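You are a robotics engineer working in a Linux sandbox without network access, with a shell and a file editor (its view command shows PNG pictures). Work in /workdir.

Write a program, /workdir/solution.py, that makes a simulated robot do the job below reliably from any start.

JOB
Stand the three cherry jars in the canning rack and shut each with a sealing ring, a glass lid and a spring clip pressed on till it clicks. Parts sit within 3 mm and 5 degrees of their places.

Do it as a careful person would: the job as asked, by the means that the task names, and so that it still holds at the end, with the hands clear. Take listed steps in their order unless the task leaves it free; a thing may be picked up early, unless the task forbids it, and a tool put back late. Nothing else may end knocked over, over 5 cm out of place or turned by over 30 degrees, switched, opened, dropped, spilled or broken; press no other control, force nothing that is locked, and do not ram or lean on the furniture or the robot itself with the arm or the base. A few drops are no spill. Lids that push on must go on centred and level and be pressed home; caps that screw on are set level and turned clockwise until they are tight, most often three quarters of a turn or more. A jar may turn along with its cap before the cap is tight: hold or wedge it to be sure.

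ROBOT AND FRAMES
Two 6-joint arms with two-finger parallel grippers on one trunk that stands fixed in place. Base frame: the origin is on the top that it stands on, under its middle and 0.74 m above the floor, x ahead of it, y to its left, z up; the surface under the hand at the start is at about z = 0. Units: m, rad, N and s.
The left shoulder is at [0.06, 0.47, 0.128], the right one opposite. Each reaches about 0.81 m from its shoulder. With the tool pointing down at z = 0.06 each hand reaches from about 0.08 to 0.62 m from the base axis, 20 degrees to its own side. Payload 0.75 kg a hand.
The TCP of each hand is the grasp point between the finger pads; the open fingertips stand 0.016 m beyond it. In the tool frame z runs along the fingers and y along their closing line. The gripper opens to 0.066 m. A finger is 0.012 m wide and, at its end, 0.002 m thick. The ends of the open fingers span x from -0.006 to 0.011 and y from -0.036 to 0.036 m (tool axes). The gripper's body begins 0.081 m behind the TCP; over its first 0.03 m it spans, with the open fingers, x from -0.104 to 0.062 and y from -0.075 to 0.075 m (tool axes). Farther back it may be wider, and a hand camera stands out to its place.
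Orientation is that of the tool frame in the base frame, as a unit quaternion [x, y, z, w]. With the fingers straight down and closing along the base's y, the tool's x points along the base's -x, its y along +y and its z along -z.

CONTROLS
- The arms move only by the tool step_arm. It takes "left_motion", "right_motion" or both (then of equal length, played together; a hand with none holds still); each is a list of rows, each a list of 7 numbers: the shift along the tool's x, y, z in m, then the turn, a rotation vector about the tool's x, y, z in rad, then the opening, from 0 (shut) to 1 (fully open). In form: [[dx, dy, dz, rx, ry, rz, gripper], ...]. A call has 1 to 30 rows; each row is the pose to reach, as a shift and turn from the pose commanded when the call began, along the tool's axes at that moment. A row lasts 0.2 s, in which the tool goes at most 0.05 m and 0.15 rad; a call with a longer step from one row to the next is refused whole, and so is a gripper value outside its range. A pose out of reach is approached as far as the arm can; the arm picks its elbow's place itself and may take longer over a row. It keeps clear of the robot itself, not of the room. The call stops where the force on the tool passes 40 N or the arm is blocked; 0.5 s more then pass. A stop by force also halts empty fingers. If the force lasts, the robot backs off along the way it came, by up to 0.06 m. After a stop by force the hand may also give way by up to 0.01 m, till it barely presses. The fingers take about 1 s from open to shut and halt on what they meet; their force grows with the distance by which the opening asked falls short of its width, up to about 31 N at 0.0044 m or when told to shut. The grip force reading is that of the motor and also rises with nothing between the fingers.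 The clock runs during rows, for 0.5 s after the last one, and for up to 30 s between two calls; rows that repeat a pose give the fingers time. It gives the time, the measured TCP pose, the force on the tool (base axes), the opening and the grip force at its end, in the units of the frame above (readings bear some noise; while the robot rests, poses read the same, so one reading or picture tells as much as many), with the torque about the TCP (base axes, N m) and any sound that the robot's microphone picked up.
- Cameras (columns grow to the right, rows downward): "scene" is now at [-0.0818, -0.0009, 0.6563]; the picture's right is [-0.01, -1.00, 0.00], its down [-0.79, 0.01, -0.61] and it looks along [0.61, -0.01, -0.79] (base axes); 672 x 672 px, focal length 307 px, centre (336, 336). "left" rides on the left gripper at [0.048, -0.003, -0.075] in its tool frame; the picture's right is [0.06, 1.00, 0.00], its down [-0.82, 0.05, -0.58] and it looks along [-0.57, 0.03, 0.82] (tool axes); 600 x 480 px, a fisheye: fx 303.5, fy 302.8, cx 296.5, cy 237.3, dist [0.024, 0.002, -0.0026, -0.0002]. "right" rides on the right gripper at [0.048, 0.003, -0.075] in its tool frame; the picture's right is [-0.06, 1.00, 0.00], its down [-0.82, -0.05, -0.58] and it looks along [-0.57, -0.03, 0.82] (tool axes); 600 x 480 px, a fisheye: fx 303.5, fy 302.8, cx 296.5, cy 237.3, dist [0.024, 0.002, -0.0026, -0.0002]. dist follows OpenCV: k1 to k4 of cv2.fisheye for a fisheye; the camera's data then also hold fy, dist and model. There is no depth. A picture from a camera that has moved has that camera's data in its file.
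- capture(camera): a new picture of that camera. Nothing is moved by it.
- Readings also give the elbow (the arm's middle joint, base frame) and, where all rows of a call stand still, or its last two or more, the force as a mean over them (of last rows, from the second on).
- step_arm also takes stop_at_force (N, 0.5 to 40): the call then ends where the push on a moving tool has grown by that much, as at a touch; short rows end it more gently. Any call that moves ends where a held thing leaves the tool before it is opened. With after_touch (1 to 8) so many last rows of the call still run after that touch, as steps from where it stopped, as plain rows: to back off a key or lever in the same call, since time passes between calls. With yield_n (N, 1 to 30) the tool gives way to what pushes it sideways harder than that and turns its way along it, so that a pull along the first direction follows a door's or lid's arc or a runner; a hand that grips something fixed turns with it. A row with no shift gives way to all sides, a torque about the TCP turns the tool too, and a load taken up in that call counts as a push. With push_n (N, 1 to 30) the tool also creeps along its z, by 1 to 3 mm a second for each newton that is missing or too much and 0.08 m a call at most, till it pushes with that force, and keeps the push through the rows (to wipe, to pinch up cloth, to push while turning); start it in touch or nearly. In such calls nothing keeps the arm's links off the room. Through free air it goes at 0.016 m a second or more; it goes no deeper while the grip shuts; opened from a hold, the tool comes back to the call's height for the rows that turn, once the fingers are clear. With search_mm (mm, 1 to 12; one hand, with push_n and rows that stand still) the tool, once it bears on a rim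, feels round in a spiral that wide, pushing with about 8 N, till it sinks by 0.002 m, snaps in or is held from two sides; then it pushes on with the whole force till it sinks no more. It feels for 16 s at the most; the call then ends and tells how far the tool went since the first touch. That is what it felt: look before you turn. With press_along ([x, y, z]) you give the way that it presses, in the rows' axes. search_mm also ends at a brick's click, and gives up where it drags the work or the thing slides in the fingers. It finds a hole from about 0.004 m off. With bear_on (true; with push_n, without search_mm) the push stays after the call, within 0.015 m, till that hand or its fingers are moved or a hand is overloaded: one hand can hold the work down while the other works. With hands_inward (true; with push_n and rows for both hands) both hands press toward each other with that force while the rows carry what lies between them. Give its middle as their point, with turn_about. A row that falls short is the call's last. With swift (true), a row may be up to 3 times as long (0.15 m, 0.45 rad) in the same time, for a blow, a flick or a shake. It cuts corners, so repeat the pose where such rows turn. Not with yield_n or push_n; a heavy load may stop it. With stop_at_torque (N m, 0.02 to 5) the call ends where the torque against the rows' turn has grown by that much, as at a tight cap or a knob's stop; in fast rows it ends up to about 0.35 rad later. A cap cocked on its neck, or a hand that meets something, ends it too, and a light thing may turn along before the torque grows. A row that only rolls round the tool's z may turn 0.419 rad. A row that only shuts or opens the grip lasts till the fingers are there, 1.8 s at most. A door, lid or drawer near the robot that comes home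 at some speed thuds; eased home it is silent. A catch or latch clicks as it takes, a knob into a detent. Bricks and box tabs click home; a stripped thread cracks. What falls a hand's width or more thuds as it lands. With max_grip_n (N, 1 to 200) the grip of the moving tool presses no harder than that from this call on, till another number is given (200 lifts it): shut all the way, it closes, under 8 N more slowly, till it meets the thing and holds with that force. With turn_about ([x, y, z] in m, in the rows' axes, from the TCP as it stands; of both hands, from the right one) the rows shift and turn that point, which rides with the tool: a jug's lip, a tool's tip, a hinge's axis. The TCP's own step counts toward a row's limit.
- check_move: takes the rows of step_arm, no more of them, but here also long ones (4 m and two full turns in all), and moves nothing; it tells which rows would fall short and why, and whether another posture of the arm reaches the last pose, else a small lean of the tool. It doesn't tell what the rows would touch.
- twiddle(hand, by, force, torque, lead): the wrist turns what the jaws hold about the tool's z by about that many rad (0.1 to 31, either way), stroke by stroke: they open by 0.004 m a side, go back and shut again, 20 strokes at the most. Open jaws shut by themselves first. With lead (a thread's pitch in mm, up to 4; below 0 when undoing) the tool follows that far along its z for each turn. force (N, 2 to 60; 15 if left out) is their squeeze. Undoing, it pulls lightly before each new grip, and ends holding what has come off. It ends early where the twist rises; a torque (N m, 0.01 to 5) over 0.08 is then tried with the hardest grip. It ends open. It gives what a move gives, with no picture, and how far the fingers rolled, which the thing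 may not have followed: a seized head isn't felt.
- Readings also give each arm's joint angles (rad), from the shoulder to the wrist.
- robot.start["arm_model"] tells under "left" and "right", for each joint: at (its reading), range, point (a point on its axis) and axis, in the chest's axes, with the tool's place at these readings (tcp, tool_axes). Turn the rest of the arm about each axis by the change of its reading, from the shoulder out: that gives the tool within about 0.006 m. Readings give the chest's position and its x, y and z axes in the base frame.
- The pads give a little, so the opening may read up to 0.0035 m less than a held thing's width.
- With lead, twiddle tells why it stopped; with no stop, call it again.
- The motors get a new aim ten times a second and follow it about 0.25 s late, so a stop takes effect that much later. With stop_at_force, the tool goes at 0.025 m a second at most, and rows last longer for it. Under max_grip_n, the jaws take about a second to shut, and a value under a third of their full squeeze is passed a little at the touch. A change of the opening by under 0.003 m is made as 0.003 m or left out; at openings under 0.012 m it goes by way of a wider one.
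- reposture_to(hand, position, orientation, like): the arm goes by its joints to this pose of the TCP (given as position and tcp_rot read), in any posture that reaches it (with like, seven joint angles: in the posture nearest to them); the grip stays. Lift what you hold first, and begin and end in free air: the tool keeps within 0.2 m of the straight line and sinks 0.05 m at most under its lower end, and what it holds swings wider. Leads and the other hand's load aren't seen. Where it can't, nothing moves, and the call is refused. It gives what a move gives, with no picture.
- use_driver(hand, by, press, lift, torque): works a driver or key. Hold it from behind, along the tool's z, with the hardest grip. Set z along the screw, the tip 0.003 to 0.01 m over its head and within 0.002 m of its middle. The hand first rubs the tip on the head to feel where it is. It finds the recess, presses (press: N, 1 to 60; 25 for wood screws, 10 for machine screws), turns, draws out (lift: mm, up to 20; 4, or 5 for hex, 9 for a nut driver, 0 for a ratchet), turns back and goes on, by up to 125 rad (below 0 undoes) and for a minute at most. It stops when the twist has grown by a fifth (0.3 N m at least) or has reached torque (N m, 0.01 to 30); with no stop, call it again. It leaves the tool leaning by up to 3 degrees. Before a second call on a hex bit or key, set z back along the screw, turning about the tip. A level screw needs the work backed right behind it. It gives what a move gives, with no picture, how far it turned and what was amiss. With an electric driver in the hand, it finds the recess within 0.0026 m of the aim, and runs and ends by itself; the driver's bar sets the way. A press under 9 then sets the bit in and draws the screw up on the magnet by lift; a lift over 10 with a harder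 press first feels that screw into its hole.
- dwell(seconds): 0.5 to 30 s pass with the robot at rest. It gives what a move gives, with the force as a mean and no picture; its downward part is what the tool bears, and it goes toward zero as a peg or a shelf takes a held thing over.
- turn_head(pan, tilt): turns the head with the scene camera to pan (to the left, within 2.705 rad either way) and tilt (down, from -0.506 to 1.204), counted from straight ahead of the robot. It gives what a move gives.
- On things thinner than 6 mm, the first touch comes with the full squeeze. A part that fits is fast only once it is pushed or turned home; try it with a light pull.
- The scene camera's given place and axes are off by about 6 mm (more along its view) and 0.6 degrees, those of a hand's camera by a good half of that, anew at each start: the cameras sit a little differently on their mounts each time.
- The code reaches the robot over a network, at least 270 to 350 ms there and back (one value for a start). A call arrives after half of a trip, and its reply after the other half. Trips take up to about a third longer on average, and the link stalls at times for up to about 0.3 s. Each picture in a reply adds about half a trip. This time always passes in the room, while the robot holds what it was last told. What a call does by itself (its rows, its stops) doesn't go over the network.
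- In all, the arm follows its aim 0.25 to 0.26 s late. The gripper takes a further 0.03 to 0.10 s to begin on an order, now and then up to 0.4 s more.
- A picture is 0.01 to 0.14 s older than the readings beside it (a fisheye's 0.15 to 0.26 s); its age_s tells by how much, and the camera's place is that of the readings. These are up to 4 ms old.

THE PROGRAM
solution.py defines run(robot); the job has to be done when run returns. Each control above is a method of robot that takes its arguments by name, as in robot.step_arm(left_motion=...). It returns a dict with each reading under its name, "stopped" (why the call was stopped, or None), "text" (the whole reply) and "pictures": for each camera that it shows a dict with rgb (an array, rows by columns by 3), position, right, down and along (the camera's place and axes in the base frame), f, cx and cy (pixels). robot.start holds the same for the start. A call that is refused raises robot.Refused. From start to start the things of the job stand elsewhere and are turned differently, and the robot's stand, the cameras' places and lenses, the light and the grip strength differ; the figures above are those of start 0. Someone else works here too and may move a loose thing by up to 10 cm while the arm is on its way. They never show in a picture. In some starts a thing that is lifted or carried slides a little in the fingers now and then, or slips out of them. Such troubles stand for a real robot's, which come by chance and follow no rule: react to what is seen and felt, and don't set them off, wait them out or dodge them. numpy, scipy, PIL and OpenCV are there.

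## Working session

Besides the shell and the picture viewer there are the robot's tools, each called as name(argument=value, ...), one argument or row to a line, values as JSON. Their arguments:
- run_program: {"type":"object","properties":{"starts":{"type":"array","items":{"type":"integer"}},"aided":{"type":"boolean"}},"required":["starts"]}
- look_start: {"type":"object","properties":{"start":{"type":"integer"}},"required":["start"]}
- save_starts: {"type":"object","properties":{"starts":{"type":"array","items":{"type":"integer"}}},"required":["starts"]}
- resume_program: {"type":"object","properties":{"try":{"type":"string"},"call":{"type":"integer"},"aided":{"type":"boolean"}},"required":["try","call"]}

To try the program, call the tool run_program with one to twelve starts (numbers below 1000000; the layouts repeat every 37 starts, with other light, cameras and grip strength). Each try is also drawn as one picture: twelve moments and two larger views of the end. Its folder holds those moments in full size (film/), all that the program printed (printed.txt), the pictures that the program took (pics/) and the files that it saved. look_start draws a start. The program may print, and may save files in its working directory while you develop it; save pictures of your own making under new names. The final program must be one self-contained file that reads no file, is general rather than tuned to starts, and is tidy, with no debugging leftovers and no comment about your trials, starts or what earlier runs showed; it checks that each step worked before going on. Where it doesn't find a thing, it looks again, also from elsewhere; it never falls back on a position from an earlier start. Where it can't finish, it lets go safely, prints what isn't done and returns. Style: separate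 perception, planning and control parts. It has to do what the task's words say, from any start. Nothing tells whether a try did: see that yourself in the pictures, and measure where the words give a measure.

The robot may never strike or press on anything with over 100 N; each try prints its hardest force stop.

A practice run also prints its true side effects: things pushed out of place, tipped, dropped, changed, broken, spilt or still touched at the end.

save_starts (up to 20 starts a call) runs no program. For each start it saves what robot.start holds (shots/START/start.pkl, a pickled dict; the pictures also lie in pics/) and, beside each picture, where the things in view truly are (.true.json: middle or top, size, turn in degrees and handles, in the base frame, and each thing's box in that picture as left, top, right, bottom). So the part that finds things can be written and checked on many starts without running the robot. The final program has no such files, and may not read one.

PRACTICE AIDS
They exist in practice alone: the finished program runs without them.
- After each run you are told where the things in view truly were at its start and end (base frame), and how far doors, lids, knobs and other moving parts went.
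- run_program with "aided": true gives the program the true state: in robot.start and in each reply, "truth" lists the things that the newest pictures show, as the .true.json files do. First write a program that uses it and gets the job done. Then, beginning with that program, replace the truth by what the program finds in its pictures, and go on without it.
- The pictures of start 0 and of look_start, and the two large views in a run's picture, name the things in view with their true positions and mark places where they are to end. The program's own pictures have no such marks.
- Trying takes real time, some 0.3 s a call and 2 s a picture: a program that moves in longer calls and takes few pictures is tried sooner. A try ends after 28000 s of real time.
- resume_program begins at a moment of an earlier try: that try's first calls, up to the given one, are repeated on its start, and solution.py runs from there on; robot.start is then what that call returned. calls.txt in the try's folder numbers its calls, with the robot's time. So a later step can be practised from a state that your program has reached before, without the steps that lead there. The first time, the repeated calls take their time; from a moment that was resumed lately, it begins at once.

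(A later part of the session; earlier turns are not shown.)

```bash
cd /workdir && cat dev/src/50_planning* dev/src/55_handling*
```

```text
# =====================================================================================
# Planning
# =====================================================================================

@dataclass
class Box:
    frame: np.ndarray
    half: tuple

    def distance(self, points):
        beyond = np.abs((points - self.frame[:3, 3]) @ self.frame[:3, :3]) - self.half
        return norm(np.maximum(beyond, 0), axis=-1) + np.minimum(beyond.max(-1), 0)


@dataclass
class Drum:
    """A cylinder about the z axis of a frame."""
    frame: np.ndarray
    radius: float
    bottom: float
    top: float

    def distance(self, points):
        local = (points - self.frame[:3, 3]) @ self.frame[:3, :3]
        out = np.hypot(local[..., 0], local[..., 1]) - self.radius
        up = np.maximum(local[..., 2] - self.top, self.bottom - local[..., 2])
        return np.hypot(np.maximum(out, 0), np.maximum(up, 0)) + np.minimum(np.maximum(out, up), 0)


@dataclass
class Rod:
    start: np.ndarray
    end: np.ndarray
    radius: float

    def distance(self, points):
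        along, offset = self.end - self.start, points - self.start
        share = np.clip((offset * along).sum(-1) / (along * along).sum(-1), 0, 1)
        return norm(offset - share[..., None] * along, axis=-1) - self.radius


def box_points(low, high, spacing):
    """Points over the surface of a box."""
    lines = [np.linspace(a, b, int(np.ceil((b - a) / spacing)) + 1) for a, b in zip(low, high)]
    grid = np.stack(np.meshgrid(*lines), -1).reshape(-1, 3)
    return grid[(np.isclose(grid, low) | np.isclose(grid, high)).any(1)]


def drum_points(radius, low, high):
    return np.concatenate([radius * spokes(12) + height * Z
                           for height in np.linspace(low, high, int((high - low) / 0.03) + 2)])


FINGER_TIP = 0.016
TIP = np.array([0.003, 0.0, FINGER_TIP])
FULL_OPENING = 0.066
# Cross-sections of a finger: place along the tool's z, least and greatest x, thickness.
FINGER_SECTIONS = np.array([[-0.081, -0.02, 0.02, 0.03], [-0.052, -0.028, 0.029, 0.032],
                            [-0.04, -0.023, 0.023, 0.029], [-0.02, -0.014, 0.018, 0.02],
                            [0.0, -0.008, 0.013, 0.0095], [FINGER_TIP, -0.003, 0.009, 0.003]])
HAND_BODY = np.concatenate([box_points((-0.022, -0.078, -0.098), (0.022, 0.078, -0.075), 0.025),
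                            box_points((-0.118, -0.024, -0.135), (-0.04, 0.024, -0.096), 0.025),
                            box_points((0.042, -0.012, -0.092), (0.062, 0.012, -0.072), 0.02),
                            drum_points(0.04, -0.19, -0.1)])


def finger_points(width):
    points = []
    for z in (FINGER_TIP, 0.008, 0.0, -0.012, -0.026, -0.04, -0.052, -0.066):
        low, high, thick = (np.interp(z, FINGER_SECTIONS[:, 0], FINGER_SECTIONS[:, k]) for k in (1, 2, 3))
        points += [(x, sign * (width / 2 + y), z)
                   for x in (low, high) for y in (0.0, thick) for sign in (-1, 1)]
    return np.array(points)


def hand_points(width, load=None):
    """Points over the hand and its load, and the room that each is to be given."""
    points = np.concatenate([HAND_BODY, finger_points(width)])
    room = np.interp(points[:, 2], (-0.07, FINGER_TIP), (0.007, 0.0))
    if load is None:
        return points, room
    return np.r_[points, load], np.r_[room, np.zeros(len(load))]


def robot_fixtures(shoulders):
    """The head's pole and the feet of the arms."""
    shapes = [Drum(pose(), 0.055, 0.0, 0.12), Rod(0.1 * Z, np.array([-0.09, 0.0, 0.6]), 0.03)]
    for shoulder in shoulders:
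        foot = pose(shoulder * (1, 1, 0))
        shapes += [Drum(foot, 0.105, 0.0, 0.02), Drum(foot, 0.07, 0.0, 0.16),
                   Box(foot @ pose((-0.12, 0.0, 0.04)), (0.09, 0.06, 0.04))]
    return shapes


def arm_shapes(model, q):
    """An arm as an obstacle for the other."""
    (elbow, wrist, _), tool = model.nominal.chain(q), model.tool(q)
    return [Rod(model.nominal.shoulder, elbow, 0.07), Rod(elbow, wrist, 0.06),
            Rod(wrist, tool[:3, 3], 0.05), Box(tool @ pose((-0.02, 0, -0.08)), (0.1, 0.09, 0.065))]


class Planner:
    """Collision checks and paths for one arm with its fingers and load as they are.

    upright is a direction in the tool frame that paths are to keep pointing upwards.
    """

    JOINT_MARGIN = 0.12
    LEAST_ELBOW, LEAST_WRIST = 0.5, 0.25
    MOST_FOREARM_ROLL = 1.75
    LINK_RADIUS = 0.045
    STEPS = np.array([0.03, 0.03, 0.04, 0.08, 0.08, 0.12])

    def __init__(self, model, obstacles, width=FULL_OPENING, load=None, upright=None):
        self.model, self.obstacles, self.upright = model, obstacles, upright
        self.points, self.room = hand_points(width, load)
        self.low = model.nominal.low + self.JOINT_MARGIN
        self.high = model.nominal.high - self.JOINT_MARGIN
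        self.low[[2, 3, 4]] = self.LEAST_ELBOW, -self.MOST_FOREARM_ROLL, self.LEAST_WRIST
        self.high[3] = self.MOST_FOREARM_ROLL

    def allowed(self, q, slack=0.0):
        return np.all((q >= self.low - slack) & (q <= self.high + slack), -1)

    def clearance(self, path):
        """The least gap to anything, for each set of joint angles."""
        path = np.atleast_2d(path)
        elbow, wrist, _ = self.model.nominal.chain(path)
        tools = self.model.tool(path)
        hand = self.points @ tools[:, :3, :3].transpose(0, 2, 1) + tools[:, None, :3, 3]
        shares = np.linspace(0, 1.05, 8)[:, None]
        forearm = elbow[:, None] + shares * (wrist - elbow)[:, None]
        upper_arm = Rod(self.model.nominal.shoulder, elbow[:, None], self.LINK_RADIUS)
        gaps = (np.minimum(hand[..., 2] + 0.002, upper_arm.distance(hand)) - self.room).min(1)
        middle = tools[:, :3, 3] - 0.06 * tools[:, :3, 2]
        for shape in self.obstacles:
            gaps = np.minimum(gaps, shape.distance(forearm).min(1) - self.LINK_RADIUS)
            near = shape.distance(middle) < gaps + 0.16
            if near.any():
                gaps[near] = np.minimum(gaps[near], (shape.distance(hand[near]) - self.room).min(1))
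        return gaps

    def _levelled(self, path):
        """The same places of the wrist with the hand turned so that its load stands upright."""
        if self.upright is None:
            return path
        tools = self.model.tool(path)
        up = tools[:, :3, :3] @ self.upright
        righting = unit(np.cross(up, Z)) * np.arccos(np.clip(up[:, 2:], -1, 1))
        axes = Rotation.from_rotvec(righting).as_matrix() @ tools[:, :3, :3]
        return self.model.joints(
            pose(tools[:, :3, 3] + Kinematics.HAND * (axes[:, :, 2] - tools[:, :3, 2]), axes))

    def _between(self, first, second):
        count = int(np.nan_to_num(np.abs(second - first) / self.STEPS).max()) + 2
        return self._levelled(np.linspace(first, second, count))

    def _free(self, first, second, room):
        path = self._between(first, second)
        return (self.allowed(path[1:-1], self.JOINT_MARGIN).all() and np.abs(np.diff(path, axis=0)).max() < 0.3
                and (self.clearance(path) > room(path)).all())

    def route(self, start, goal, margin=0.025):
        """Joint angles along a free path, which keeps less than the margin only near its ends."""
        ends, gaps = self.model.tool(np.array([start, goal]))[:, :3, 3], self.clearance([start, goal])
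        for growth in (0.3, 0.1, 0.0):
            def room(path):
                away = norm(self.model.tool(path)[:, None, :3, 3] - ends, axis=2)
                return np.minimum(margin, (gaps - 0.002 + growth * np.maximum(away - 0.03, 0)).min(1))

            for corners in self._ways(start, goal, room):
                if all(self._free(a, b, room) for a, b in zip(corners, corners[1:])):
                    self._straighten(corners, room)
                    return np.concatenate([[start]] + [self._between(a, b)[1:] for a, b in zip(corners, corners[1:])])
        raise Trouble("there is no free way for the arm")

    def _ways(self, start, goal, room):
        """Corners of paths to try: straight, over the top, then by way of random postures."""
        yield [start, goal]
        for lift in (0.07, 0.14, 0.22, 0.32, 0.45):
            yield [start, *self._levelled(np.array([start, goal]) + (0, -lift, 0, 0, lift / 2, 0)), goal]
        random, reached = np.random.default_rng(0), ([], [])
        for attempt in range(300):
            end, spread = (start, goal)[attempt % 2], min(1.0, 0.1 + attempt / 100)
            stray = random.normal(size=6) * (0.5, 0.4, 0.4, 0.4, 0.4, 0.6) - (0, 0.5, 0.1, 0, -0.3, 0)
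            via = end + random.uniform() ** 2 * (start + goal - 2 * end) + spread * stray
            via = self._levelled(np.clip(via, self.low, self.high)[None])[0]
            if not self.allowed(via) or self.clearance(via) <= room(via[None]):
                continue
            ahead, behind = (next((way for way in [[first]] + ways[-4:] if self._free(way[-1], via, room)), None)
                             for first, ways in zip((start, goal), reached))
            if ahead and behind:
                yield ahead + [via] + behind[::-1]
            for way, ways in zip((ahead, behind), reached):
                ways += [way + [via]] if way else []

    def _straighten(self, corners, room):
        for _, k in itertools.product(range(3), range(1, len(corners) - 1)):
            corner = self._levelled((corners[k - 1] + 6 * corners[k] + corners[k + 1])[None] / 8)[0]
            if self._free(corners[k - 1], corner, room) and self._free(corner, corners[k + 1], room):
                corners[k] = corner

    def best(self, tools, near, margin, costs=0.0):
        """Joint angles for the cheapest of some tool poses that is in reach and clear, or None."""
        q = self.model.joints(np.array(tools))
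        prices = np.where(self.allowed(q), travel(near, q) + strain(q) + costs, np.inf)
        return next((q[k] for k in np.argsort(prices)[:np.isfinite(prices).sum()]
                     if self.clearance(q[k])[0] > margin), None)

    def landing(self, tools, rise, costs=0.0):
        """Of tool poses that are entered from rise away, the cheapest: (cost, index)."""
        tools = np.array(tools)
        q, above = self.model.joints(tools), self.model.joints(pose(rise) @ tools)
        fits = self.allowed(q) & self.allowed(above) & (np.abs(above - q).max(1) < 0.7)
        leans = np.arccos(np.clip(-tools[:, 2, 2], -1, 1))
        prices = np.where(fits, strain(q) + 0.3 * leans ** 2 + costs, np.inf)
        best = (np.inf, None)
        for k in np.argsort(prices):
            if prices[k] >= best[0]:
                break
            gap = self.clearance(np.linspace(q[k], above[k], 4)).min()
            if gap > 0.0:
                best = min(best, (prices[k] + 60 * max(0.0, 0.005 - gap), k))
        return best


def strain(q):
    """A price for postures that are stretched, twisted or near the straight wrist."""
    return (0.6 * np.maximum(0, 1.1 - q[..., 2]) + 0.05 * q[..., 3] ** 2
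            + 0.5 * np.maximum(0, 0.6 - q[..., 4]) + 0.2 * np.maximum(0, np.abs(q[..., 5]) - 2.4))


def travel(first, second):
    """A rough price of moving between two sets of joint angles."""
    return np.abs(second - first) @ (0.3, 0.3, 0.2, 0.15, 0.1, 0.1)


SIGHT = unit(np.array([-0.25, 0.0, 1.0]))


def viewing_pose(model, target, distance, azimuth, slant, roll):
    """A tool pose that shows target clear of the fingers, seen slanted towards azimuth."""
    level = turn(1, -np.arctan2(SIGHT[0], SIGHT[2]))
    axes = tool_axes(azimuth, slant) @ turn(2, roll) @ level
    return pose(target - axes @ (model.mount[:3, 3] + distance * SIGHT), axes)


def plan_view(planner, q, target, distance, seen_from=(), slant=0.35, along=0 * X):
    """Joint angles for a clear look at target: about that slanted, along a line, and unlike earlier looks."""
    options = []
    for tilt, azimuth in itertools.product((0.1, 0.35, 0.6, 0.85, 1.05), np.arange(12) * np.pi / 6):
        back = np.cos(tilt) * Z - np.sin(tilt) * heading(azimuth)
        sight = target + np.linspace(0.035, distance, 20)[:, None] * back
        hidden = sum(shape.distance(sight).min() < 0.012 for shape in planner.obstacles)
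        alike = sum(max(0.0, 0.75 - angle_between(back, eye - target)) for eye in seen_from)
        cost = abs(tilt - slant) + 2.0 * hidden + 3.0 * alike - 2.0 * abs(back @ along)
        options += [(viewing_pose(planner.model, target, distance, azimuth, tilt, roll), cost)
                    for roll in np.arange(8) * np.pi / 4]
    tools, costs = zip(*options)
    return planner.best(tools, q, 0.025, np.array(costs))


def rack_viewpoints(planner, centre, count):
    """Joint angles for varied looks at the rack."""
    outward = bearing(centre - planner.model.nominal.shoulder)
    draws = np.random.default_rng(0).uniform((0.19, outward - 1.8, 0.0, -np.pi), (0.34, outward + 1.8, 0.85, np.pi), (600, 4))
    q = planner.model.joints(np.array([viewing_pose(planner.model, centre, *draw) for draw in draws]))
    q = q[planner.allowed(q)]
    return list(q[planner.clearance(q) > 0.045][:count])


def pinch_pose(point, azimuth, lean):
    """The tool pose with the middle of the fingertips at point and a level closing line."""
    axes = tool_axes(azimuth, lean)
    return pose(point - axes @ TIP, axes)


HULLS = {"jar": drum_points(JAR_RADIUS, 0.0, JAR_HEIGHT),
         "ring": np.r_[drum_points(RING_OUTER, 0.0, RING_HEIGHT), [TAB_END * X]],
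         "lid": np.r_[drum_points(LID_RADIUS, LID_PLUG, LID_HEIGHT), 0.017 * spokes(12)],
         "clip": np.r_[CLIP_LINE - CLIP_HALF * Y, CLIP_LINE + CLIP_HALF * Y]}
SYMMETRY = {"jar": 24, "ring": 1, "lid": 24, "clip": 2}


def about_z(count):
    return np.array([flat_pose(0, 0, 0, angle) for angle in np.arange(count) * 2 * np.pi / count])


def thing_shapes(thing):
    frame = thing.frame
    if thing.kind == "jar":
        return [Drum(frame, JAR_RADIUS, 0.0, JAR_FLANGE), Drum(frame, 0.0224, 0.0, JAR_HEIGHT)]
    if thing.kind == "lid":
        return [Drum(frame, LID_RADIUS, 0.0, LID_HEIGHT)]
    if thing.kind == "ring":
        return [Drum(frame, RING_OUTER, 0.0, RING_HEIGHT),
                Box(frame @ pose((0.033, 0.0, 0.0015)), (0.005, TAB_HALF, 0.0015))]
    return [Box(frame @ pose((x, 0.0, z)), (width, CLIP_HALF, height)) for x, z, width, height in (
        (0.0, 0.007, 0.012, 0.007), (0.0, 0.0, 0.03, 0.002), (0.031, -0.013, 0.003, 0.014), (-0.031, -0.013, 0.003, 0.014))]


def furniture_shapes(name, frame):
    if name == "rack":
        return ([Drum(frame, RACK_RADIUS, 0.0, PLATE_TOP)]
                + [Drum(frame @ pose(cup), CUP_RADIUS, 0.0, CUP_TOP - PLATE_TOP) for cup in CUPS]
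                + [Box(frame @ flat_pose(*HANDLE_OUT * heading(angle), angle), (0.005, HANDLE_HALF, HANDLE_TOP))
                   for angle in HANDLES])
    if name == "ring board":
        return [Box(frame, (*RING_BOARD, BOARD_TOP))] + [
            Drum(frame @ pose(peg), radius, 0.0, top) for peg in PEGS for radius, top in ((0.028, 0.019), (0.021, 0.022))]
    if name == "clip board":
        return [Box(frame, (*CLIP_BOARD, BOARD_TOP))] + [
            Box(frame @ pose(k * BLOCK_PITCH * X), (*BLOCK_HALF, BLOCK_TOP)) for k in (-1, 0, 1)]
    if name == "pot":
        return [Drum(frame, POT_RADIUS, 0.0, POT_HEIGHT), Box(frame @ pose(0.135 * Z), (0.05, POT_HANDLES, 0.025))]
    slope, length = np.arctan2(LEAFLET_HEIGHT, LEAFLET_DEPTH), np.hypot(LEAFLET_HEIGHT, LEAFLET_DEPTH)
    return [Box(frame @ pose(rotation=turn(1, -slope)) @ pose((length / 2, 0.0, -0.05)), (length / 2, LEAFLET_HALF, 0.055))]


class World:
    """What is known of the table: furniture, loose things, and the parts that stand in the rack."""

    def __init__(self):
        self.furniture = {}
        self.loose = []
        self.stacks = [{} for _ in CUPS]

    @property
    def rack(self):
        return self.furniture["rack"]

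    def part(self, kind, cup):
        return Thing(kind, self.rack @ self.stacks[cup][kind])

    def seat(self, kind, cup):
        """Where a part belongs: over the foot of the jar that stands in that cup."""
        foot = CUPS[cup].copy()
        if kind != "jar":
            foot[:2] = apply(self.stacks[cup]["jar"], JAR_FLANGE * Z)[:2]
        return self.rack @ pose(foot + SEATS[kind] * Z)

    def shapes(self, without=None):
        things = self.loose + [self.part(kind, cup) for cup, stack in enumerate(self.stacks) for kind in stack]
        return ([shape for item in self.furniture.items() for shape in furniture_shapes(*item)]
                + [shape for thing in things if thing is not without for shape in thing_shapes(thing)])


@dataclass(eq=False)
class Grasp:
    """A way to hold a thing: the tool in the thing's frame, and what the fingers do.

    opening is set before, width is read while holding; use tells what the hold is good for.
    """
    tool: np.ndarray
    opening: float
    width: float
    force: float
    cost: float = 0.0
    use: str = "any"


def ring_grasp(lean, depth):
    """By the tab, the fingers' lowest corner that deep under the ring and their edge clear of it."""
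    if lean >= 0:
        corner = RING_OUTER + (RING_HEIGHT + depth) * np.tan(lean + rad(14))
        tip = (corner + 0.006 * np.cos(lean), 0.0, 0.006 * np.sin(lean) - depth)
    else:
        tip = (RING_OUTER + 0.001 + 0.006 * np.cos(lean), 0.0, -depth)
    return Grasp(pinch_pose(tip, 0.0, lean), 0.022, 0.0092, 18, 0.3 * abs(lean) + 0.5 * (depth < 0))


def clip_grasps():
    """By the hump, to stand the clip on a lid; or by a flat part of its strip, to shift it."""
    grasps = [Grasp(pinch_pose((0.0, -0.001, 0.009), rad(90), rad(lean)), 0.036, 0.022, 10, cost, "seat")
              for lean, cost in ((-45, 0.0), (-50, 0.05), (-41, 0.05))]
    for lean, cost in ((0, 0.0), (-20, 0.2)):
        grasps.append(Grasp(pinch_pose((0.0, 0.0, 0.007), rad(90), rad(lean)), 0.036, 0.022, 10, cost, "upright"))
    lying = pose(rotation=turn(0, -np.pi / 2))
    spots = [(x, 0.011, rad(90), 0.0) for x in (-0.0294, 0.0294)] + [(x, -0.0006, 0.0, 0.4) for x in (-0.02, 0.02)]
    for (x, y, along, cost), roll, lean in itertools.product(spots, (0, np.pi), rad([0, 17, -17, 32, -32])):
        tool = lying @ pinch_pose((x, y, -0.002), along + roll, lean)
        grasps.append(Grasp(tool, 0.013, 0.003, 200, cost + 0.4 * abs(lean), "shift"))
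    return grasps


LEANS = rad([0, 12, -12, 22, -22, 31, -31, 39, -39, 46])
GRASPS = {"jar": [Grasp(pinch_pose(0.055 * Z, 0.0, lean), FULL_OPENING, 0.054, 200) for lean in LEANS],
          "ring": ([ring_grasp(lean, 0.0015) for lean in LEANS]
                   + [ring_grasp(lean, -0.0005) for lean in LEANS if lean >= 0]),
          "lid": [Grasp(pinch_pose(0.011 * Z, 0.0, lean), FULL_OPENING, 0.0547, 18) for lean in LEANS],
          "clip": clip_grasps()}
# How far above its place a thing, or above a thing the hand, is clear of it.
HEADROOM = {"jar": 0.04, "ring": 0.025, "lid": 0.025, "clip": 0.04}
STAGING_COST = 0.7


@dataclass
class Move:
    """Picking a thing up and putting it down with one arm."""
    cost: float = np.inf
    side: str = None
    grasp: Grasp = None
    source: np.ndarray = None
    goal: np.ndarray = None
    final: bool = False


class Handling:
    """Chooses arm and grasp, and a spot to set a thing down on where one move will not do."""

    def __init__(self, models, obstacles, kind):
        self.models, self.obstacles, self.kind = models, obstacles, kind
        self.planners = {(side, opening): Planner(model, obstacles, opening) for side, model in models.items()
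                         for opening in {grasp.opening for grasp in GRASPS[kind]}}
        self.ways = list(itertools.product(models, GRASPS[kind]))

    def landings(self, ways, frames, up=Z, costs=0.0):
        """For each way (side, grasp) that works at one of these poses of the thing: (cost, pose)."""
        found = {}
        for side, grasp in ways:
            cost, k = self.planners[side, grasp.opening].landing(frames @ grasp.tool, HEADROOM[self.kind] * up, costs)
            if k is not None:
                found[side, grasp] = (cost + grasp.cost / 2, frames[k])
        return found

    def picks(self, thing, ways=None):
        lying = abs(thing.frame[2, 2]) < 0.7
        flat = lying and thing.up[2] > np.cos(rad(4))
        uses = {"any", "shift" if lying else "upright"} | ({"seat"} if flat or not lying else set())
        return self.landings([way for way in (self.ways if ways is None else ways) if way[1].use in uses],
                             thing.frame @ about_z(SYMMETRY[self.kind]), thing.up)

    def seatings(self, goals, costs=0.0):
        return self.landings([way for way in self.ways if way[1].use != "shift"], goals, Z, costs)

    def spots(self, count):
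        """Free places on the table, roomy ones and those between the arms first."""
        points = Plan((0.1, -0.36), (0.47, 0.45), 0.02).points(0.0).reshape(-1, 3)
        room = np.min([shape.distance(points) for shape in self.obstacles], 0)
        merit = np.minimum(room, 0.09) - 0.12 * np.abs(points[:, 1])
        chosen = []
        for point in points[np.argsort(-merit)][room[np.argsort(-merit)] > 0.046]:
            if len(chosen) < count and all(norm(point - other) > 0.055 for other in chosen):
                chosen.append(point)
        return chosen

    def stages(self):
        """Poses in which the thing can be set down on the way."""
        if self.kind == "clip":
            lying = pose((0.0, -0.006, CLIP_HALF), turn(0, np.pi / 2))
            return [pose(spot) @ spin @ lying for spot in self.spots(14) for spin in about_z(18)]
        return [pose(spot) @ spin for spot in self.spots(6) for spin in about_z(12 if self.kind == "ring" else 1)]

    def plan(self, thing, seatings):
        """The first move of the cheapest way of bringing a thing to its seat."""
        picks = self.picks(thing)
        best = cheapest(picks, seatings)
        best.final = True
        least = min((cost for cost, _ in picks.values()), default=np.inf) + STAGING_COST
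        if least + min((cost for cost, _ in seatings.values()), default=np.inf) >= best.cost:
            return best
        onward = [(cheapest(self.picks(Thing(self.kind, stage), list(seatings)), seatings).cost, stage)
                  for stage in self.stages()]
        for cost, stage in sorted(onward, key=lambda option: option[0]):
            if least + cost >= best.cost:
                break
            first = cheapest(picks, self.landings(picks, stage @ about_z(SYMMETRY[self.kind])))
            first.cost += STAGING_COST + cost
            best = min(best, first, key=lambda move: move.cost)
        return best


def cheapest(picks, landings):
    moves = [Move(picks[way][0] + landings[way][0], *way, picks[way][1], landings[way][1])
             for way in picks if way in landings]
    return min(moves, key=lambda move: move.cost, default=Move())


def tab_clash(tab, span):
    """A price for the angle between a ring's tab and a clip's span, which keeps the legs off the tab."""
    apart = np.abs(wrap(tab - span, np.pi))
    return np.where(apart < rad(40), np.inf, 0.1 * (np.pi / 2 - apart))


def plan_seatings(models, world, fixtures, kind, cup, without=None):
    """How the arms can bring a part of this kind down on its seat."""
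    goals, costs = world.seat(kind, cup) @ about_z(24), 0.0
    yaws = bearing(goals[:, :3, 0].T)
    if kind == "clip":
        costs = tab_clash(bearing(world.part("ring", cup).frame[:, 0]), yaws)
    if kind == "ring":
        lids = [Drum(world.seat("lid", k), LID_RADIUS, 0.0, LID_HEIGHT) for k, stack in enumerate(world.stacks) if stack]
        later = Handling(models, world.shapes(without) + fixtures + lids, "clip")
        ways = [way for way in later.ways if way[1].use == "seat"]
        clips = [min((cost + 0.3 * (side == "right") for (side, _), (cost, _) in later.landings(ways, goal[None]).items()),
                     default=9.0) for goal in world.seat("clip", cup) @ about_z(24)]
        costs = np.min(tab_clash(yaws[:, None], yaws) + clips, 1) - min(clips)
    return Handling(models, world.shapes(without) + fixtures, kind).seatings(goals, costs)


def centred(hold, grasp):
    """A thing's pose in the tool frame once the closing fingers have drawn it to their middle."""
    nominal = inv(grasp.tool)
    return shifted(nominal, (apply(hold, apply(grasp.tool, TIP)) - TIP) * (1, 0, 1))


def plan_press(models, obstacles, clip):
    """The arm and its tool pose for pressing on the middle of a clip's hump with shut fingers."""
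    top = apply(clip.frame, 0.014 * Z)
    tools = np.array([pinch_pose(top + 0.006 * np.sin(abs(lean)) * Z + 0.005 * np.sign(lean) * heading(azimuth), azimuth, lean)
                      for lean in rad([0, 12, -12, 22, -22, 31, -31]) for azimuth in np.arange(24) * np.pi / 12])
    options = [(*Planner(model, obstacles, 0.0).landing(pose(0.006 * Z) @ tools, 0.03 * Z), side) for side, model in models.items()]
    _, k, side = min(options, key=lambda option: option[0])
    if k is None:
        raise Trouble("no hand can press on the clip")
    return side, tools[k]
```

```bash
cd /workdir && cat dev/src/60_control* dev/src/70_workcell* dev/src/80_scout*
```

```text
# =====================================================================================
# Control
# =====================================================================================

class Arm:
    """Drives one arm, allowing for the sag and the friction of its soft joints."""

    STIFFNESS = np.array([140.0, 270.0, 240.0, 56.0, 108.0, 10.4])
    SAG = np.array([0.0, 0.0026, 0.002, 0.015, 0.012, 0.0])
    FRICTION = np.array([0.002, 0.006, 0.005, 0.0035, 0.0035, 0.0035])
    LOAD_FRICTION = np.array([0.0, 0.0011, 0.0004, 0.0, 0.002, 0.0])
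    LEAST_MOVE = np.array([0.003, 0.002, 0.002, 0.001, 0.001, 0.002])
    ROW_SHIFT, ROW_TURN, MOST_ROWS = 0.048, 0.145, 30

    def __init__(self, robot, side):
        self.robot, self.side = robot, side
        self.model = ArmModel(robot.start, side)
        self.nominal = self.model.nominal
        self.opening = FULL_OPENING
        self.load, self.payload = None, 0.0
        self.heard = []
        self._read(robot.start)
        self.aim = None

    @property
    def tool(self):
        return self.model.tool(self.q)

    @property
    def holding(self):
        return abs(self.width - self.load.grasp.width) < min(0.004, 0.6 * self.load.grasp.width)

    def take(self, load):
        self.load, self.payload = load, JAR_MASS if load and load.thing.kind == "jar" else 0.0

    def _read(self, reply):
        """Take the joint angles that best agree with all the readings."""
        nominal, side = self.nominal, self.side
        coarse = np.array(reply[side + "_joint angles"])[nominal.JOINTS] * nominal.sign
        axes = Rotation.from_quat(reply[side + "_tcp_rot"]).as_matrix()

        def misfit(q):
            elbow, _, tool = nominal.chain(q)
            twist = tool[:3, :3].T @ axes
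            return np.r_[(tool[:3, 3] - reply[side + "_position"]) / 1e-4,
                         (twist - twist.T)[[2, 0, 1], [1, 2, 0]] / 1.4e-3,
                         (elbow - reply[side + "_elbow"]) / 3e-4, (q - coarse) / 6e-4]

        value, slope = slopes(misfit, coarse, np.full(6, 1e-5))
        self.q = coarse - np.linalg.lstsq(slope, value, rcond=None)[0]
        self.width = reply[side + "_gripper_width"]
        self.reply = reply
        self.heard += [reply["heard"]] if reply.get("heard") else []

    def _balanced(self, q):
        """The joint command that just bears the weight of arm and payload at q."""
        own = self.nominal.gravity(q)
        return q - self.SAG * own - (self.nominal.gravity(q, self.payload) - own) / self.STIFFNESS

    def _commands(self, path):
        """Joint commands that lead through a path, each joint pulled on by its friction."""
        going, last, commands = np.zeros(6), self.q, []
        idle = np.abs(np.subtract(path, self.q)).max(0) < self.LEAST_MOVE
        for q in path:
            going, last = np.clip(going + (q - last) / self.LEAST_MOVE, -1, 1), q
            friction = self.FRICTION + self.LOAD_FRICTION * np.abs(self.nominal.gravity(q, self.payload))
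            commands.append(np.where(idle, self._balanced(self.q), self._balanced(q) + going * friction))
        return np.array(commands)

    def take_over(self):
        """Give the arm a known aim where it stands."""
        command = self._balanced(self.q)
        self.aim = self.nominal.forward(command)
        self._read(self.robot.reposture_to(
            hand=self.side, position=self.aim[:3, 3].tolist(),
            orientation=Rotation.from_matrix(self.aim[:3, :3]).as_quat().tolist(),
            like=np.insert(command * self.nominal.sign, 2, 0.0).tolist()))

    def _send(self, aims, **options):
        """Play aims of the tool as rows, with rows between them where they lie far apart."""
        rows, last = [], self.aim
        for aim in aims:
            count = int(max(norm(aim[:3, 3] - last[:3, 3]) / self.ROW_SHIFT,
                            norm(to_rotvec(inv(last) @ aim)) / self.ROW_TURN)) + 1
            rows += [blend(last, aim, (k + 1) / count) for k in range(count)]
            last = aim
        for first in range(0, len(rows), self.MOST_ROWS):
            chunk = rows[first:first + self.MOST_ROWS]
            steps = inv(self.aim) @ np.array(chunk)
            motion = np.c_[steps[:, :3, 3], to_rotvec(steps), np.full(len(chunk), self.opening / FULL_OPENING)]
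            reply = self.robot.step_arm(**{self.side + "_motion": motion.tolist()}, **options)
            self._read(reply)
            self.aim = chunk[-1]
            if reply["stopped"]:
                self.take_over()
                raise Trouble(f"the {self.side} arm was stopped: {reply['stopped']}")

    def play(self, path, bias=0.0):
        """Go through joint angles, one set a row."""
        self._send(self.nominal.forward(self._commands(path) + bias))

    def timed(self, corners, pace):
        """Rows along a path in joint space that start and end gently; pace is in metres a row."""
        dense = np.concatenate([corners[:1]] + [
            np.linspace(a, b, int(np.abs(b - a).max() / 0.04) + 2)[1:] for a, b in zip(corners, corners[1:])])
        tools = self.nominal.forward(dense)
        lengths = np.maximum(norm(np.diff(tools[:, :3, 3], axis=0), axis=1),
                             norm(to_rotvec(inv(tools[:-1]) @ tools[1:]), axis=1) / 3.2)
        along = np.r_[0, np.cumsum(lengths + 1e-9)]
        count = max(2, int(np.ceil(along[-1] / pace)) + 1)
        speeds = np.minimum(1, np.minimum(np.arange(count) + 0.7, count - np.arange(count) - 0.3) / 1.7)
        marks = along[-1] * np.cumsum(speeds) / speeds.sum()
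        return np.transpose([np.interp(marks, along, joint) for joint in dense.T])

    def travel(self, corners, pace=0.04):
        """Follow a path through free air."""
        self.play(self.timed(np.asarray(corners), pace))
        if norm(self.tool[:3, 3] - self.model.tool(corners[-1])[:3, 3]) > 0.02:
            self.take_over()
            raise Trouble(f"the {self.side} arm fell short of its goal")

    def straight(self, start, goal, pace):
        """Joint angles, one set a row, along a straight line between two tool poses."""
        length = max(norm(goal[:3, 3] - start[:3, 3]), norm(to_rotvec(inv(start) @ goal)) / 3.2)
        count = max(1, int(np.ceil(length / pace - 1e-6)))
        path = self.model.joints(np.array([blend(start, goal, (k + 1) / count) for k in range(count)]))
        if not np.all((path > self.nominal.low) & (path < self.nominal.high)):
            raise Trouble(f"a pose is out of the {self.side} arm's reach")
        return list(path)

    def shift(self, step, pace=0.006):
        """Move the tool along a straight line without turning it."""
        path = self.straight(self.tool, shifted(self.tool, step), pace)
        self.play(path + path[-1:] * 2)

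    def miss(self, goal, point):
        """How far a point of the hand is from where it would be with the tool at goal."""
        return apply(self.tool, point) - apply(goal, point)

    def settle(self, goal, point, back=0.012 * Z):
        """Come down onto a pose in free air, again and again till a point of the hand is there."""
        q, above, bias = self.model.joints(goal), shifted(goal, back), np.zeros(6)
        for _ in range(4):
            self.play(self.straight(self.tool, above, 0.012) + self.straight(above, goal, 0.004) + [q] * 2, bias)
            miss = self.miss(goal, point)
            if norm(miss) < 0.003 and norm(to_rotvec(inv(goal) @ self.tool)) < 0.02:
                break
            bias += 0.7 * np.clip(q - self.q, -0.02, 0.02) * (0, 1, 1, 0, 1, 0)
        return self.trim(goal, point)

    def trim(self, goal, point, within=0.0004):
        """Take out a small level miss with the wrist alone, whose friction is least."""
        bias = np.zeros(6)
        for _ in range(5):
            miss = self.miss(goal, point)
            if norm(miss[:2]) < within:
                break
            levers = self.nominal.levers(self.q, apply(self.nominal.forward(self.q), point))[3:]
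            slope = np.r_[levers[:, :2].T, 0.03 * self.nominal.axes(self.q)[1][3:].T]
            q = self.q + np.r_[0, 0, 0, np.linalg.lstsq(slope, np.r_[-miss[:2], 0, 0, 0], rcond=None)[0]]
            self.play([q] * 3, bias)
            bias = 0.5 * (q - self.q) * (0, 0, 0, 1, 1, 1)
        return self.miss(goal, point)

    def lower(self, goal, point, up=Z, pace=0.004):
        """Go down till a point of the hand is as low as with the tool at goal; returns what is left."""
        for _ in range(3):
            left = self.miss(goal, point) @ up
            if left < 0.001:
                break
            self.shift(-left * up, pace)
            if self.miss(goal, point) @ up > left - 0.0005:
                break
        return self.miss(goal, point) @ up

    def rest(self, rows=2, **options):
        """Aim at where the arm stands, so that no joint is left straining against its friction."""
        self._send([self.nominal.forward(self._balanced(self.q))] * rows, **options)

    def grip(self, width, force=200):
        """Set the opening and wait for the fingers."""
        self.opening = float(np.clip(width, 0.0, FULL_OPENING))
        self.rest(3, max_grip_n=force)

    def press(self, force):
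        """Push down with the fingertips on what they touch."""
        levers = self.nominal.levers(self.q, apply(self.nominal.forward(self.q), TIP))
        self._send([self.nominal.forward(self._balanced(self.q) - force * levers[:, 2] / self.STIFFNESS)] * 4)

    def look(self):
        """A picture of the hand's camera with the arm at rest."""
        self.rest()
        view = View(self.robot.capture(camera=self.side)["pictures"][self.side], self.model.camera(self.q))
        view.tool = self.tool
        fingers = np.r_[finger_points(self.width), [(-0.06, y, -0.06) for y in (-0.08, 0.08)]]
        for side in (-1, 1):
            view.hide(apply(view.tool, fingers[fingers[:, 1] * side >= 0]))
        view.clear[view.clear.shape[0] * 5 // 6:] = 0.0
        return view


@dataclass
class Load:
    """A thing in a hand, and its pose in the tool frame."""
    thing: Thing
    grasp: Grasp
    hold: np.ndarray


class Workcell:
    """Both arms among the things that are known: moves through free air, and looks."""

    def __init__(self, robot):
        self.robot = robot
        self.arms = {side: Arm(robot, side) for side in SIDES}
        self.models = {side: arm.model for side, arm in self.arms.items()}
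        self.fixtures = robot_fixtures([arm.nominal.shoulder for arm in self.arms.values()])
        self.world = World()
        self.unexplored = [Box(pose(), (1.0, 1.0, 0.1)), Box(pose(X), (0.52, 1.0, 0.2))]
        self.parked = set()

    def other(self, arm):
        return next(other for other in self.arms.values() if other is not arm)

    def obstacles(self, without=None):
        return self.world.shapes(without) + self.fixtures + self.unexplored

    def planner(self, arm, without=None):
        other, load = self.other(arm), arm.load
        shapes = self.obstacles(without) + arm_shapes(other.model, other.q)
        if load is None:
            return Planner(arm.model, shapes, arm.opening)
        upright = load.hold[:3, 2] if load.thing.kind == "jar" else None
        return Planner(arm.model, shapes, arm.width, apply(load.hold, HULLS[load.thing.kind]), upright)

    def go(self, arm, q, without=None):
        """Move to joint angles along a free path."""
        if q is None or not np.isfinite(q).all():
            raise Trouble(f"the {arm.side} arm can't get to where it is needed")
        self.parked.discard(arm)
        arm.travel(self.planner(arm, without).route(arm.q, q), 0.04 if arm.load is None else 0.028)

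    def park(self, arm):
        if arm not in self.parked:
            shoulder = arm.nominal.shoulder
            outward = 0.5 * np.sign(shoulder[1])
            self.go(arm, arm.model.joints(
                pose(shoulder * (1, 1, 0) + 0.22 * heading(outward) + 0.28 * Z, tool_axes(outward))))
            self.parked.add(arm)

    def free_arm(self, side):
        """The arm of that side, with the other one out of its way."""
        self.park(self.other(self.arms[side]))
        return self.arms[side]

    def nearest_side(self, point):
        """The arm for a look at a point: the one that is out already, unless it is far from it."""
        return min(SIDES, key=lambda side: norm(point - self.arms[side].nominal.shoulder)
                   + 0.15 * (self.arms[side] in self.parked))

    def look(self, arm, target):
        """A picture from where the hand is; near the rack it also tells where the rack stands."""
        view = arm.look()
        if norm((target - self.world.rack[:3, 3])[:2]) < RACK_RADIUS + 0.03:
            view.rack = locate_rack(view, self.world.rack)
            if view.rack is not None:
                self.world.furniture["rack"] = view.rack
        return view

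    def look_at(self, arm, target, distance, seen=(), **wishes):
        """Go and take a picture of target, from another side than the views in seen."""
        planner, eyes = self.planner(arm), [view.eye for view in seen]
        postures = (plan_view(planner, arm.q, target, distance + more, eyes, **wishes) for more in (0.0, 0.05, 0.12))
        self.go(arm, next((q for q in postures if q is not None), None))
        return self.look(arm, target)

    def overview(self):
        """A picture of the whole table from the head, with both arms out of the way."""
        for arm in self.arms.values():
            self.park(arm)
        self.robot.turn_head(pan=0.0, tilt=0.95)
        picture = self.robot.capture(camera="scene")["pictures"]["scene"]
        return View(picture, given_camera(picture))


# =====================================================================================
# The job
# =====================================================================================

class Scout:
    """Learns the arms' errors and finds the things, and finds them again when they have moved."""

    TABLE = ((0.0, -0.68), (0.7, 0.68))
    SPOTS = ((0.2, 0.52), (0.44, 0.52), (0.46, 0.28), (0.44, 0.06), (0.16, 0.06), (0.18, 0.28))
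    CALIBRATION_VIEWS = 7
    LIKELY = {"jar": 0.15, "ring": 0.22, "lid": 0.22, "clip": 0.24}
    CERTAIN = {"jar": 0.25, "ring": 0.3, "lid": 0.3, "clip": 0.34}

    def __init__(self, cell):
        self.cell, self.world = cell, cell.world

    def explore(self):
        for _ in range(3):
            self.take_overview()
            if self.calibrate():
                break
        else:
            raise Trouble("the hand cameras don't make out the rack")
        views, plans = self.survey(self.table_spots(0.0))
        self.measure_furniture(views)
        self.world.loose = [thing for kind in SEATS for thing in self.candidates(kind, views, plans, 3, [])[:3]]
        self.cell.unexplored = []

    def take_overview(self):
        """Find the furniture and the jars roughly."""
        view = self.cell.overview()
        for name in ("rack", "ring board", "clip board", "pot", "leaflet"):
            found = find(name, [view], [Plan(*self.TABLE, 0.004)], 1)
            if found and found[0].score > 0.25:
                self.world.furniture[name] = found[0].frame
        if "rack" not in self.world.furniture:
            raise Trouble("the rack is not to be seen")
        self.world.loose = [jar for jar in find("jar", [view], [Plan(*self.TABLE, 0.002)], 3)[:3]
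                            if jar.score > self.LIKELY["jar"]]
        self.cell.unexplored = [Box(pose(), (1.0, 1.0, 0.03 if len(self.world.loose) == 3 else JAR_HEIGHT))]

    def calibrate(self):
        """Look at the rack's holes from many postures; tells whether one model fits all the views."""
        calibration = Calibration(self.cell.models, self.world.rack)
        for side in SIDES:
            arm, used = self.cell.free_arm(side), 0
            lens = View(self.cell.robot.start["pictures"][side], pose())
            postures = rack_viewpoints(self.cell.planner(arm), calibration.rack[:3, 3], 60)
            for _ in range(2 * self.CALIBRATION_VIEWS):
                gains = [calibration.gain(side, q, lens) - travel(arm.q, q) for q in postures]
                self.cell.go(arm, postures.pop(np.argmax(gains)))
                view = arm.look()
                match = match_holes(view, calibration.rack, *((0.04, 0.125, 0.09) if used < 2 else (0.02, 0.05, 0.03)))
                if match is not None:
                    used += 1
                    if calibration.add(side, arm.q, view, *match[:2]) > 1.0:
                        return False
                    self.world.furniture["rack"] = calibration.rack
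                if used == self.CALIBRATION_VIEWS:
                    break
            else:
                return False
        return True

    def table_spots(self, stagger):
        """Points that cover the table, each with the arm that is to look at it."""
        return [(side, np.array([x + stagger, sign * (y + stagger), 0.0]))
                for side, sign in (("right", -1), ("left", 1)) for x, y in self.SPOTS]

    def survey(self, spots):
        views = [self.cell.look_at(self.cell.free_arm(side), spot, 0.3, slant=0.0) for side, spot in spots]
        return views, [Plan.around(spot, 0.17, 0.0015) for _, spot in spots]

    def measure_furniture(self, views):
        """Make the places of the furniture exact, with a look of their own for the tall things."""
        furniture = self.world.furniture
        for name in sorted(furniture.keys() - {"rack"}):
            middle = furniture[name][:3, 3]
            good = best_views(views, middle, 4)
            if name in ("pot", "leaflet"):
                front = middle - (POT_RADIUS * X if name == "pot" else 0.0)
                good = [self.cell.look_at(self.cell.free_arm(self.cell.nearest_side(front)), front, 0.33, along=X)]
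            found = place(place(Thing(name, furniture[name]), good, 0.012, 8), good, 0.002) if good else None
            if found and found.score > 0.2:
                furniture[name] = found.frame

    def candidates(self, kind, views, plans, count, known):
        """Likely things of a kind in the views, other than those known; best first."""
        taken = [thing.position for thing in known if thing.kind == kind or kind == "lid"]
        if kind == "lid":
            taken += list(apply(self.world.rack, CUPS))
        else:
            taken += [self.world.part(kind, cup).position for cup, stack in enumerate(self.world.stacks) if kind in stack]
        return [thing for thing in find(kind, views, plans, count + len(taken))
                if thing.score > self.LIKELY[kind] and all(norm((thing.position - other)[:2]) > 0.025 for other in taken)]

    def inspect(self, thing, side):
        """Measure a loose thing from close by; returns the views, or None if it is not there."""
        arm, views = self.cell.free_arm(side), []
        for _ in range(3):
            top = apply(thing.frame, look_of(thing).marks[:, 0].mean(0))
            views.append(self.cell.look_at(arm, top, 0.17, views))
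            if len(views) > 1:
                align_views(views, self.world.rack)
                found = self.measure(thing, views)
                if found.score > self.CERTAIN[thing.kind]:
                    thing.frame, thing.score = found.frame, found.score
                    return views
        return None

    def measure(self, thing, views):
        options = [place(thing, views, 0.002, 9)]
        if options[0].score < 1.3 * self.CERTAIN[thing.kind] and thing.position[2] < 0.05:
            others = [other for other in self.world.loose if other is not thing]
            plans = [Plan.around(thing.position, 0.04, 0.001)] * len(views)
            options += self.candidates(thing.kind, views, plans, 1, others)[:1]
        best = max(options, key=by_score)
        return max(place(best, views, 0.001, 7), best, key=by_score)

    def search(self, kind, near=None):
        """Find a thing that is missing: round where it was, then all over the table."""
        rounds = [self.table_spots(0.04), self.table_spots(-0.04)]
        if near is not None:
            side = self.cell.nearest_side(near)
            rounds.insert(0, [(side, near * (1, 1, 0) + 0.05 * step) for step in spokes(3)])
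        for spots in rounds:
            for thing in self.candidates(kind, *self.survey(spots), 2, self.world.loose)[:3]:
                self.world.loose.append(thing)
                if self.inspect(thing, self.cell.nearest_side(thing.position)):
                    return thing
                self.world.loose.remove(thing)
        raise Trouble(f"no {kind} is to be found")

    def find_rack(self, arm):
        """Look at the rack from above, wherever within a hand's width it has gone."""
        views = []
        for _ in range(2):
            views.append(self.cell.look_at(arm, self.world.rack[:3, 3], 0.3, views))
            if views[-1].rack is not None:
                return
            for guess in find("rack", views[-1:], [Plan.around(self.world.rack[:3, 3], 0.14, 0.002)], 1)[:1]:
                swing = wrap(bearing(guess.frame[:, 0]) - bearing(self.world.rack[:, 0]), 2 * np.pi / 3)
                rack = locate_rack(views[-1], flat_pose(*guess.position, bearing(self.world.rack[:, 0]) + swing))
                if rack is not None:
                    self.world.furniture["rack"] = rack
                    return
        raise Trouble("the rack is not to be found")
```

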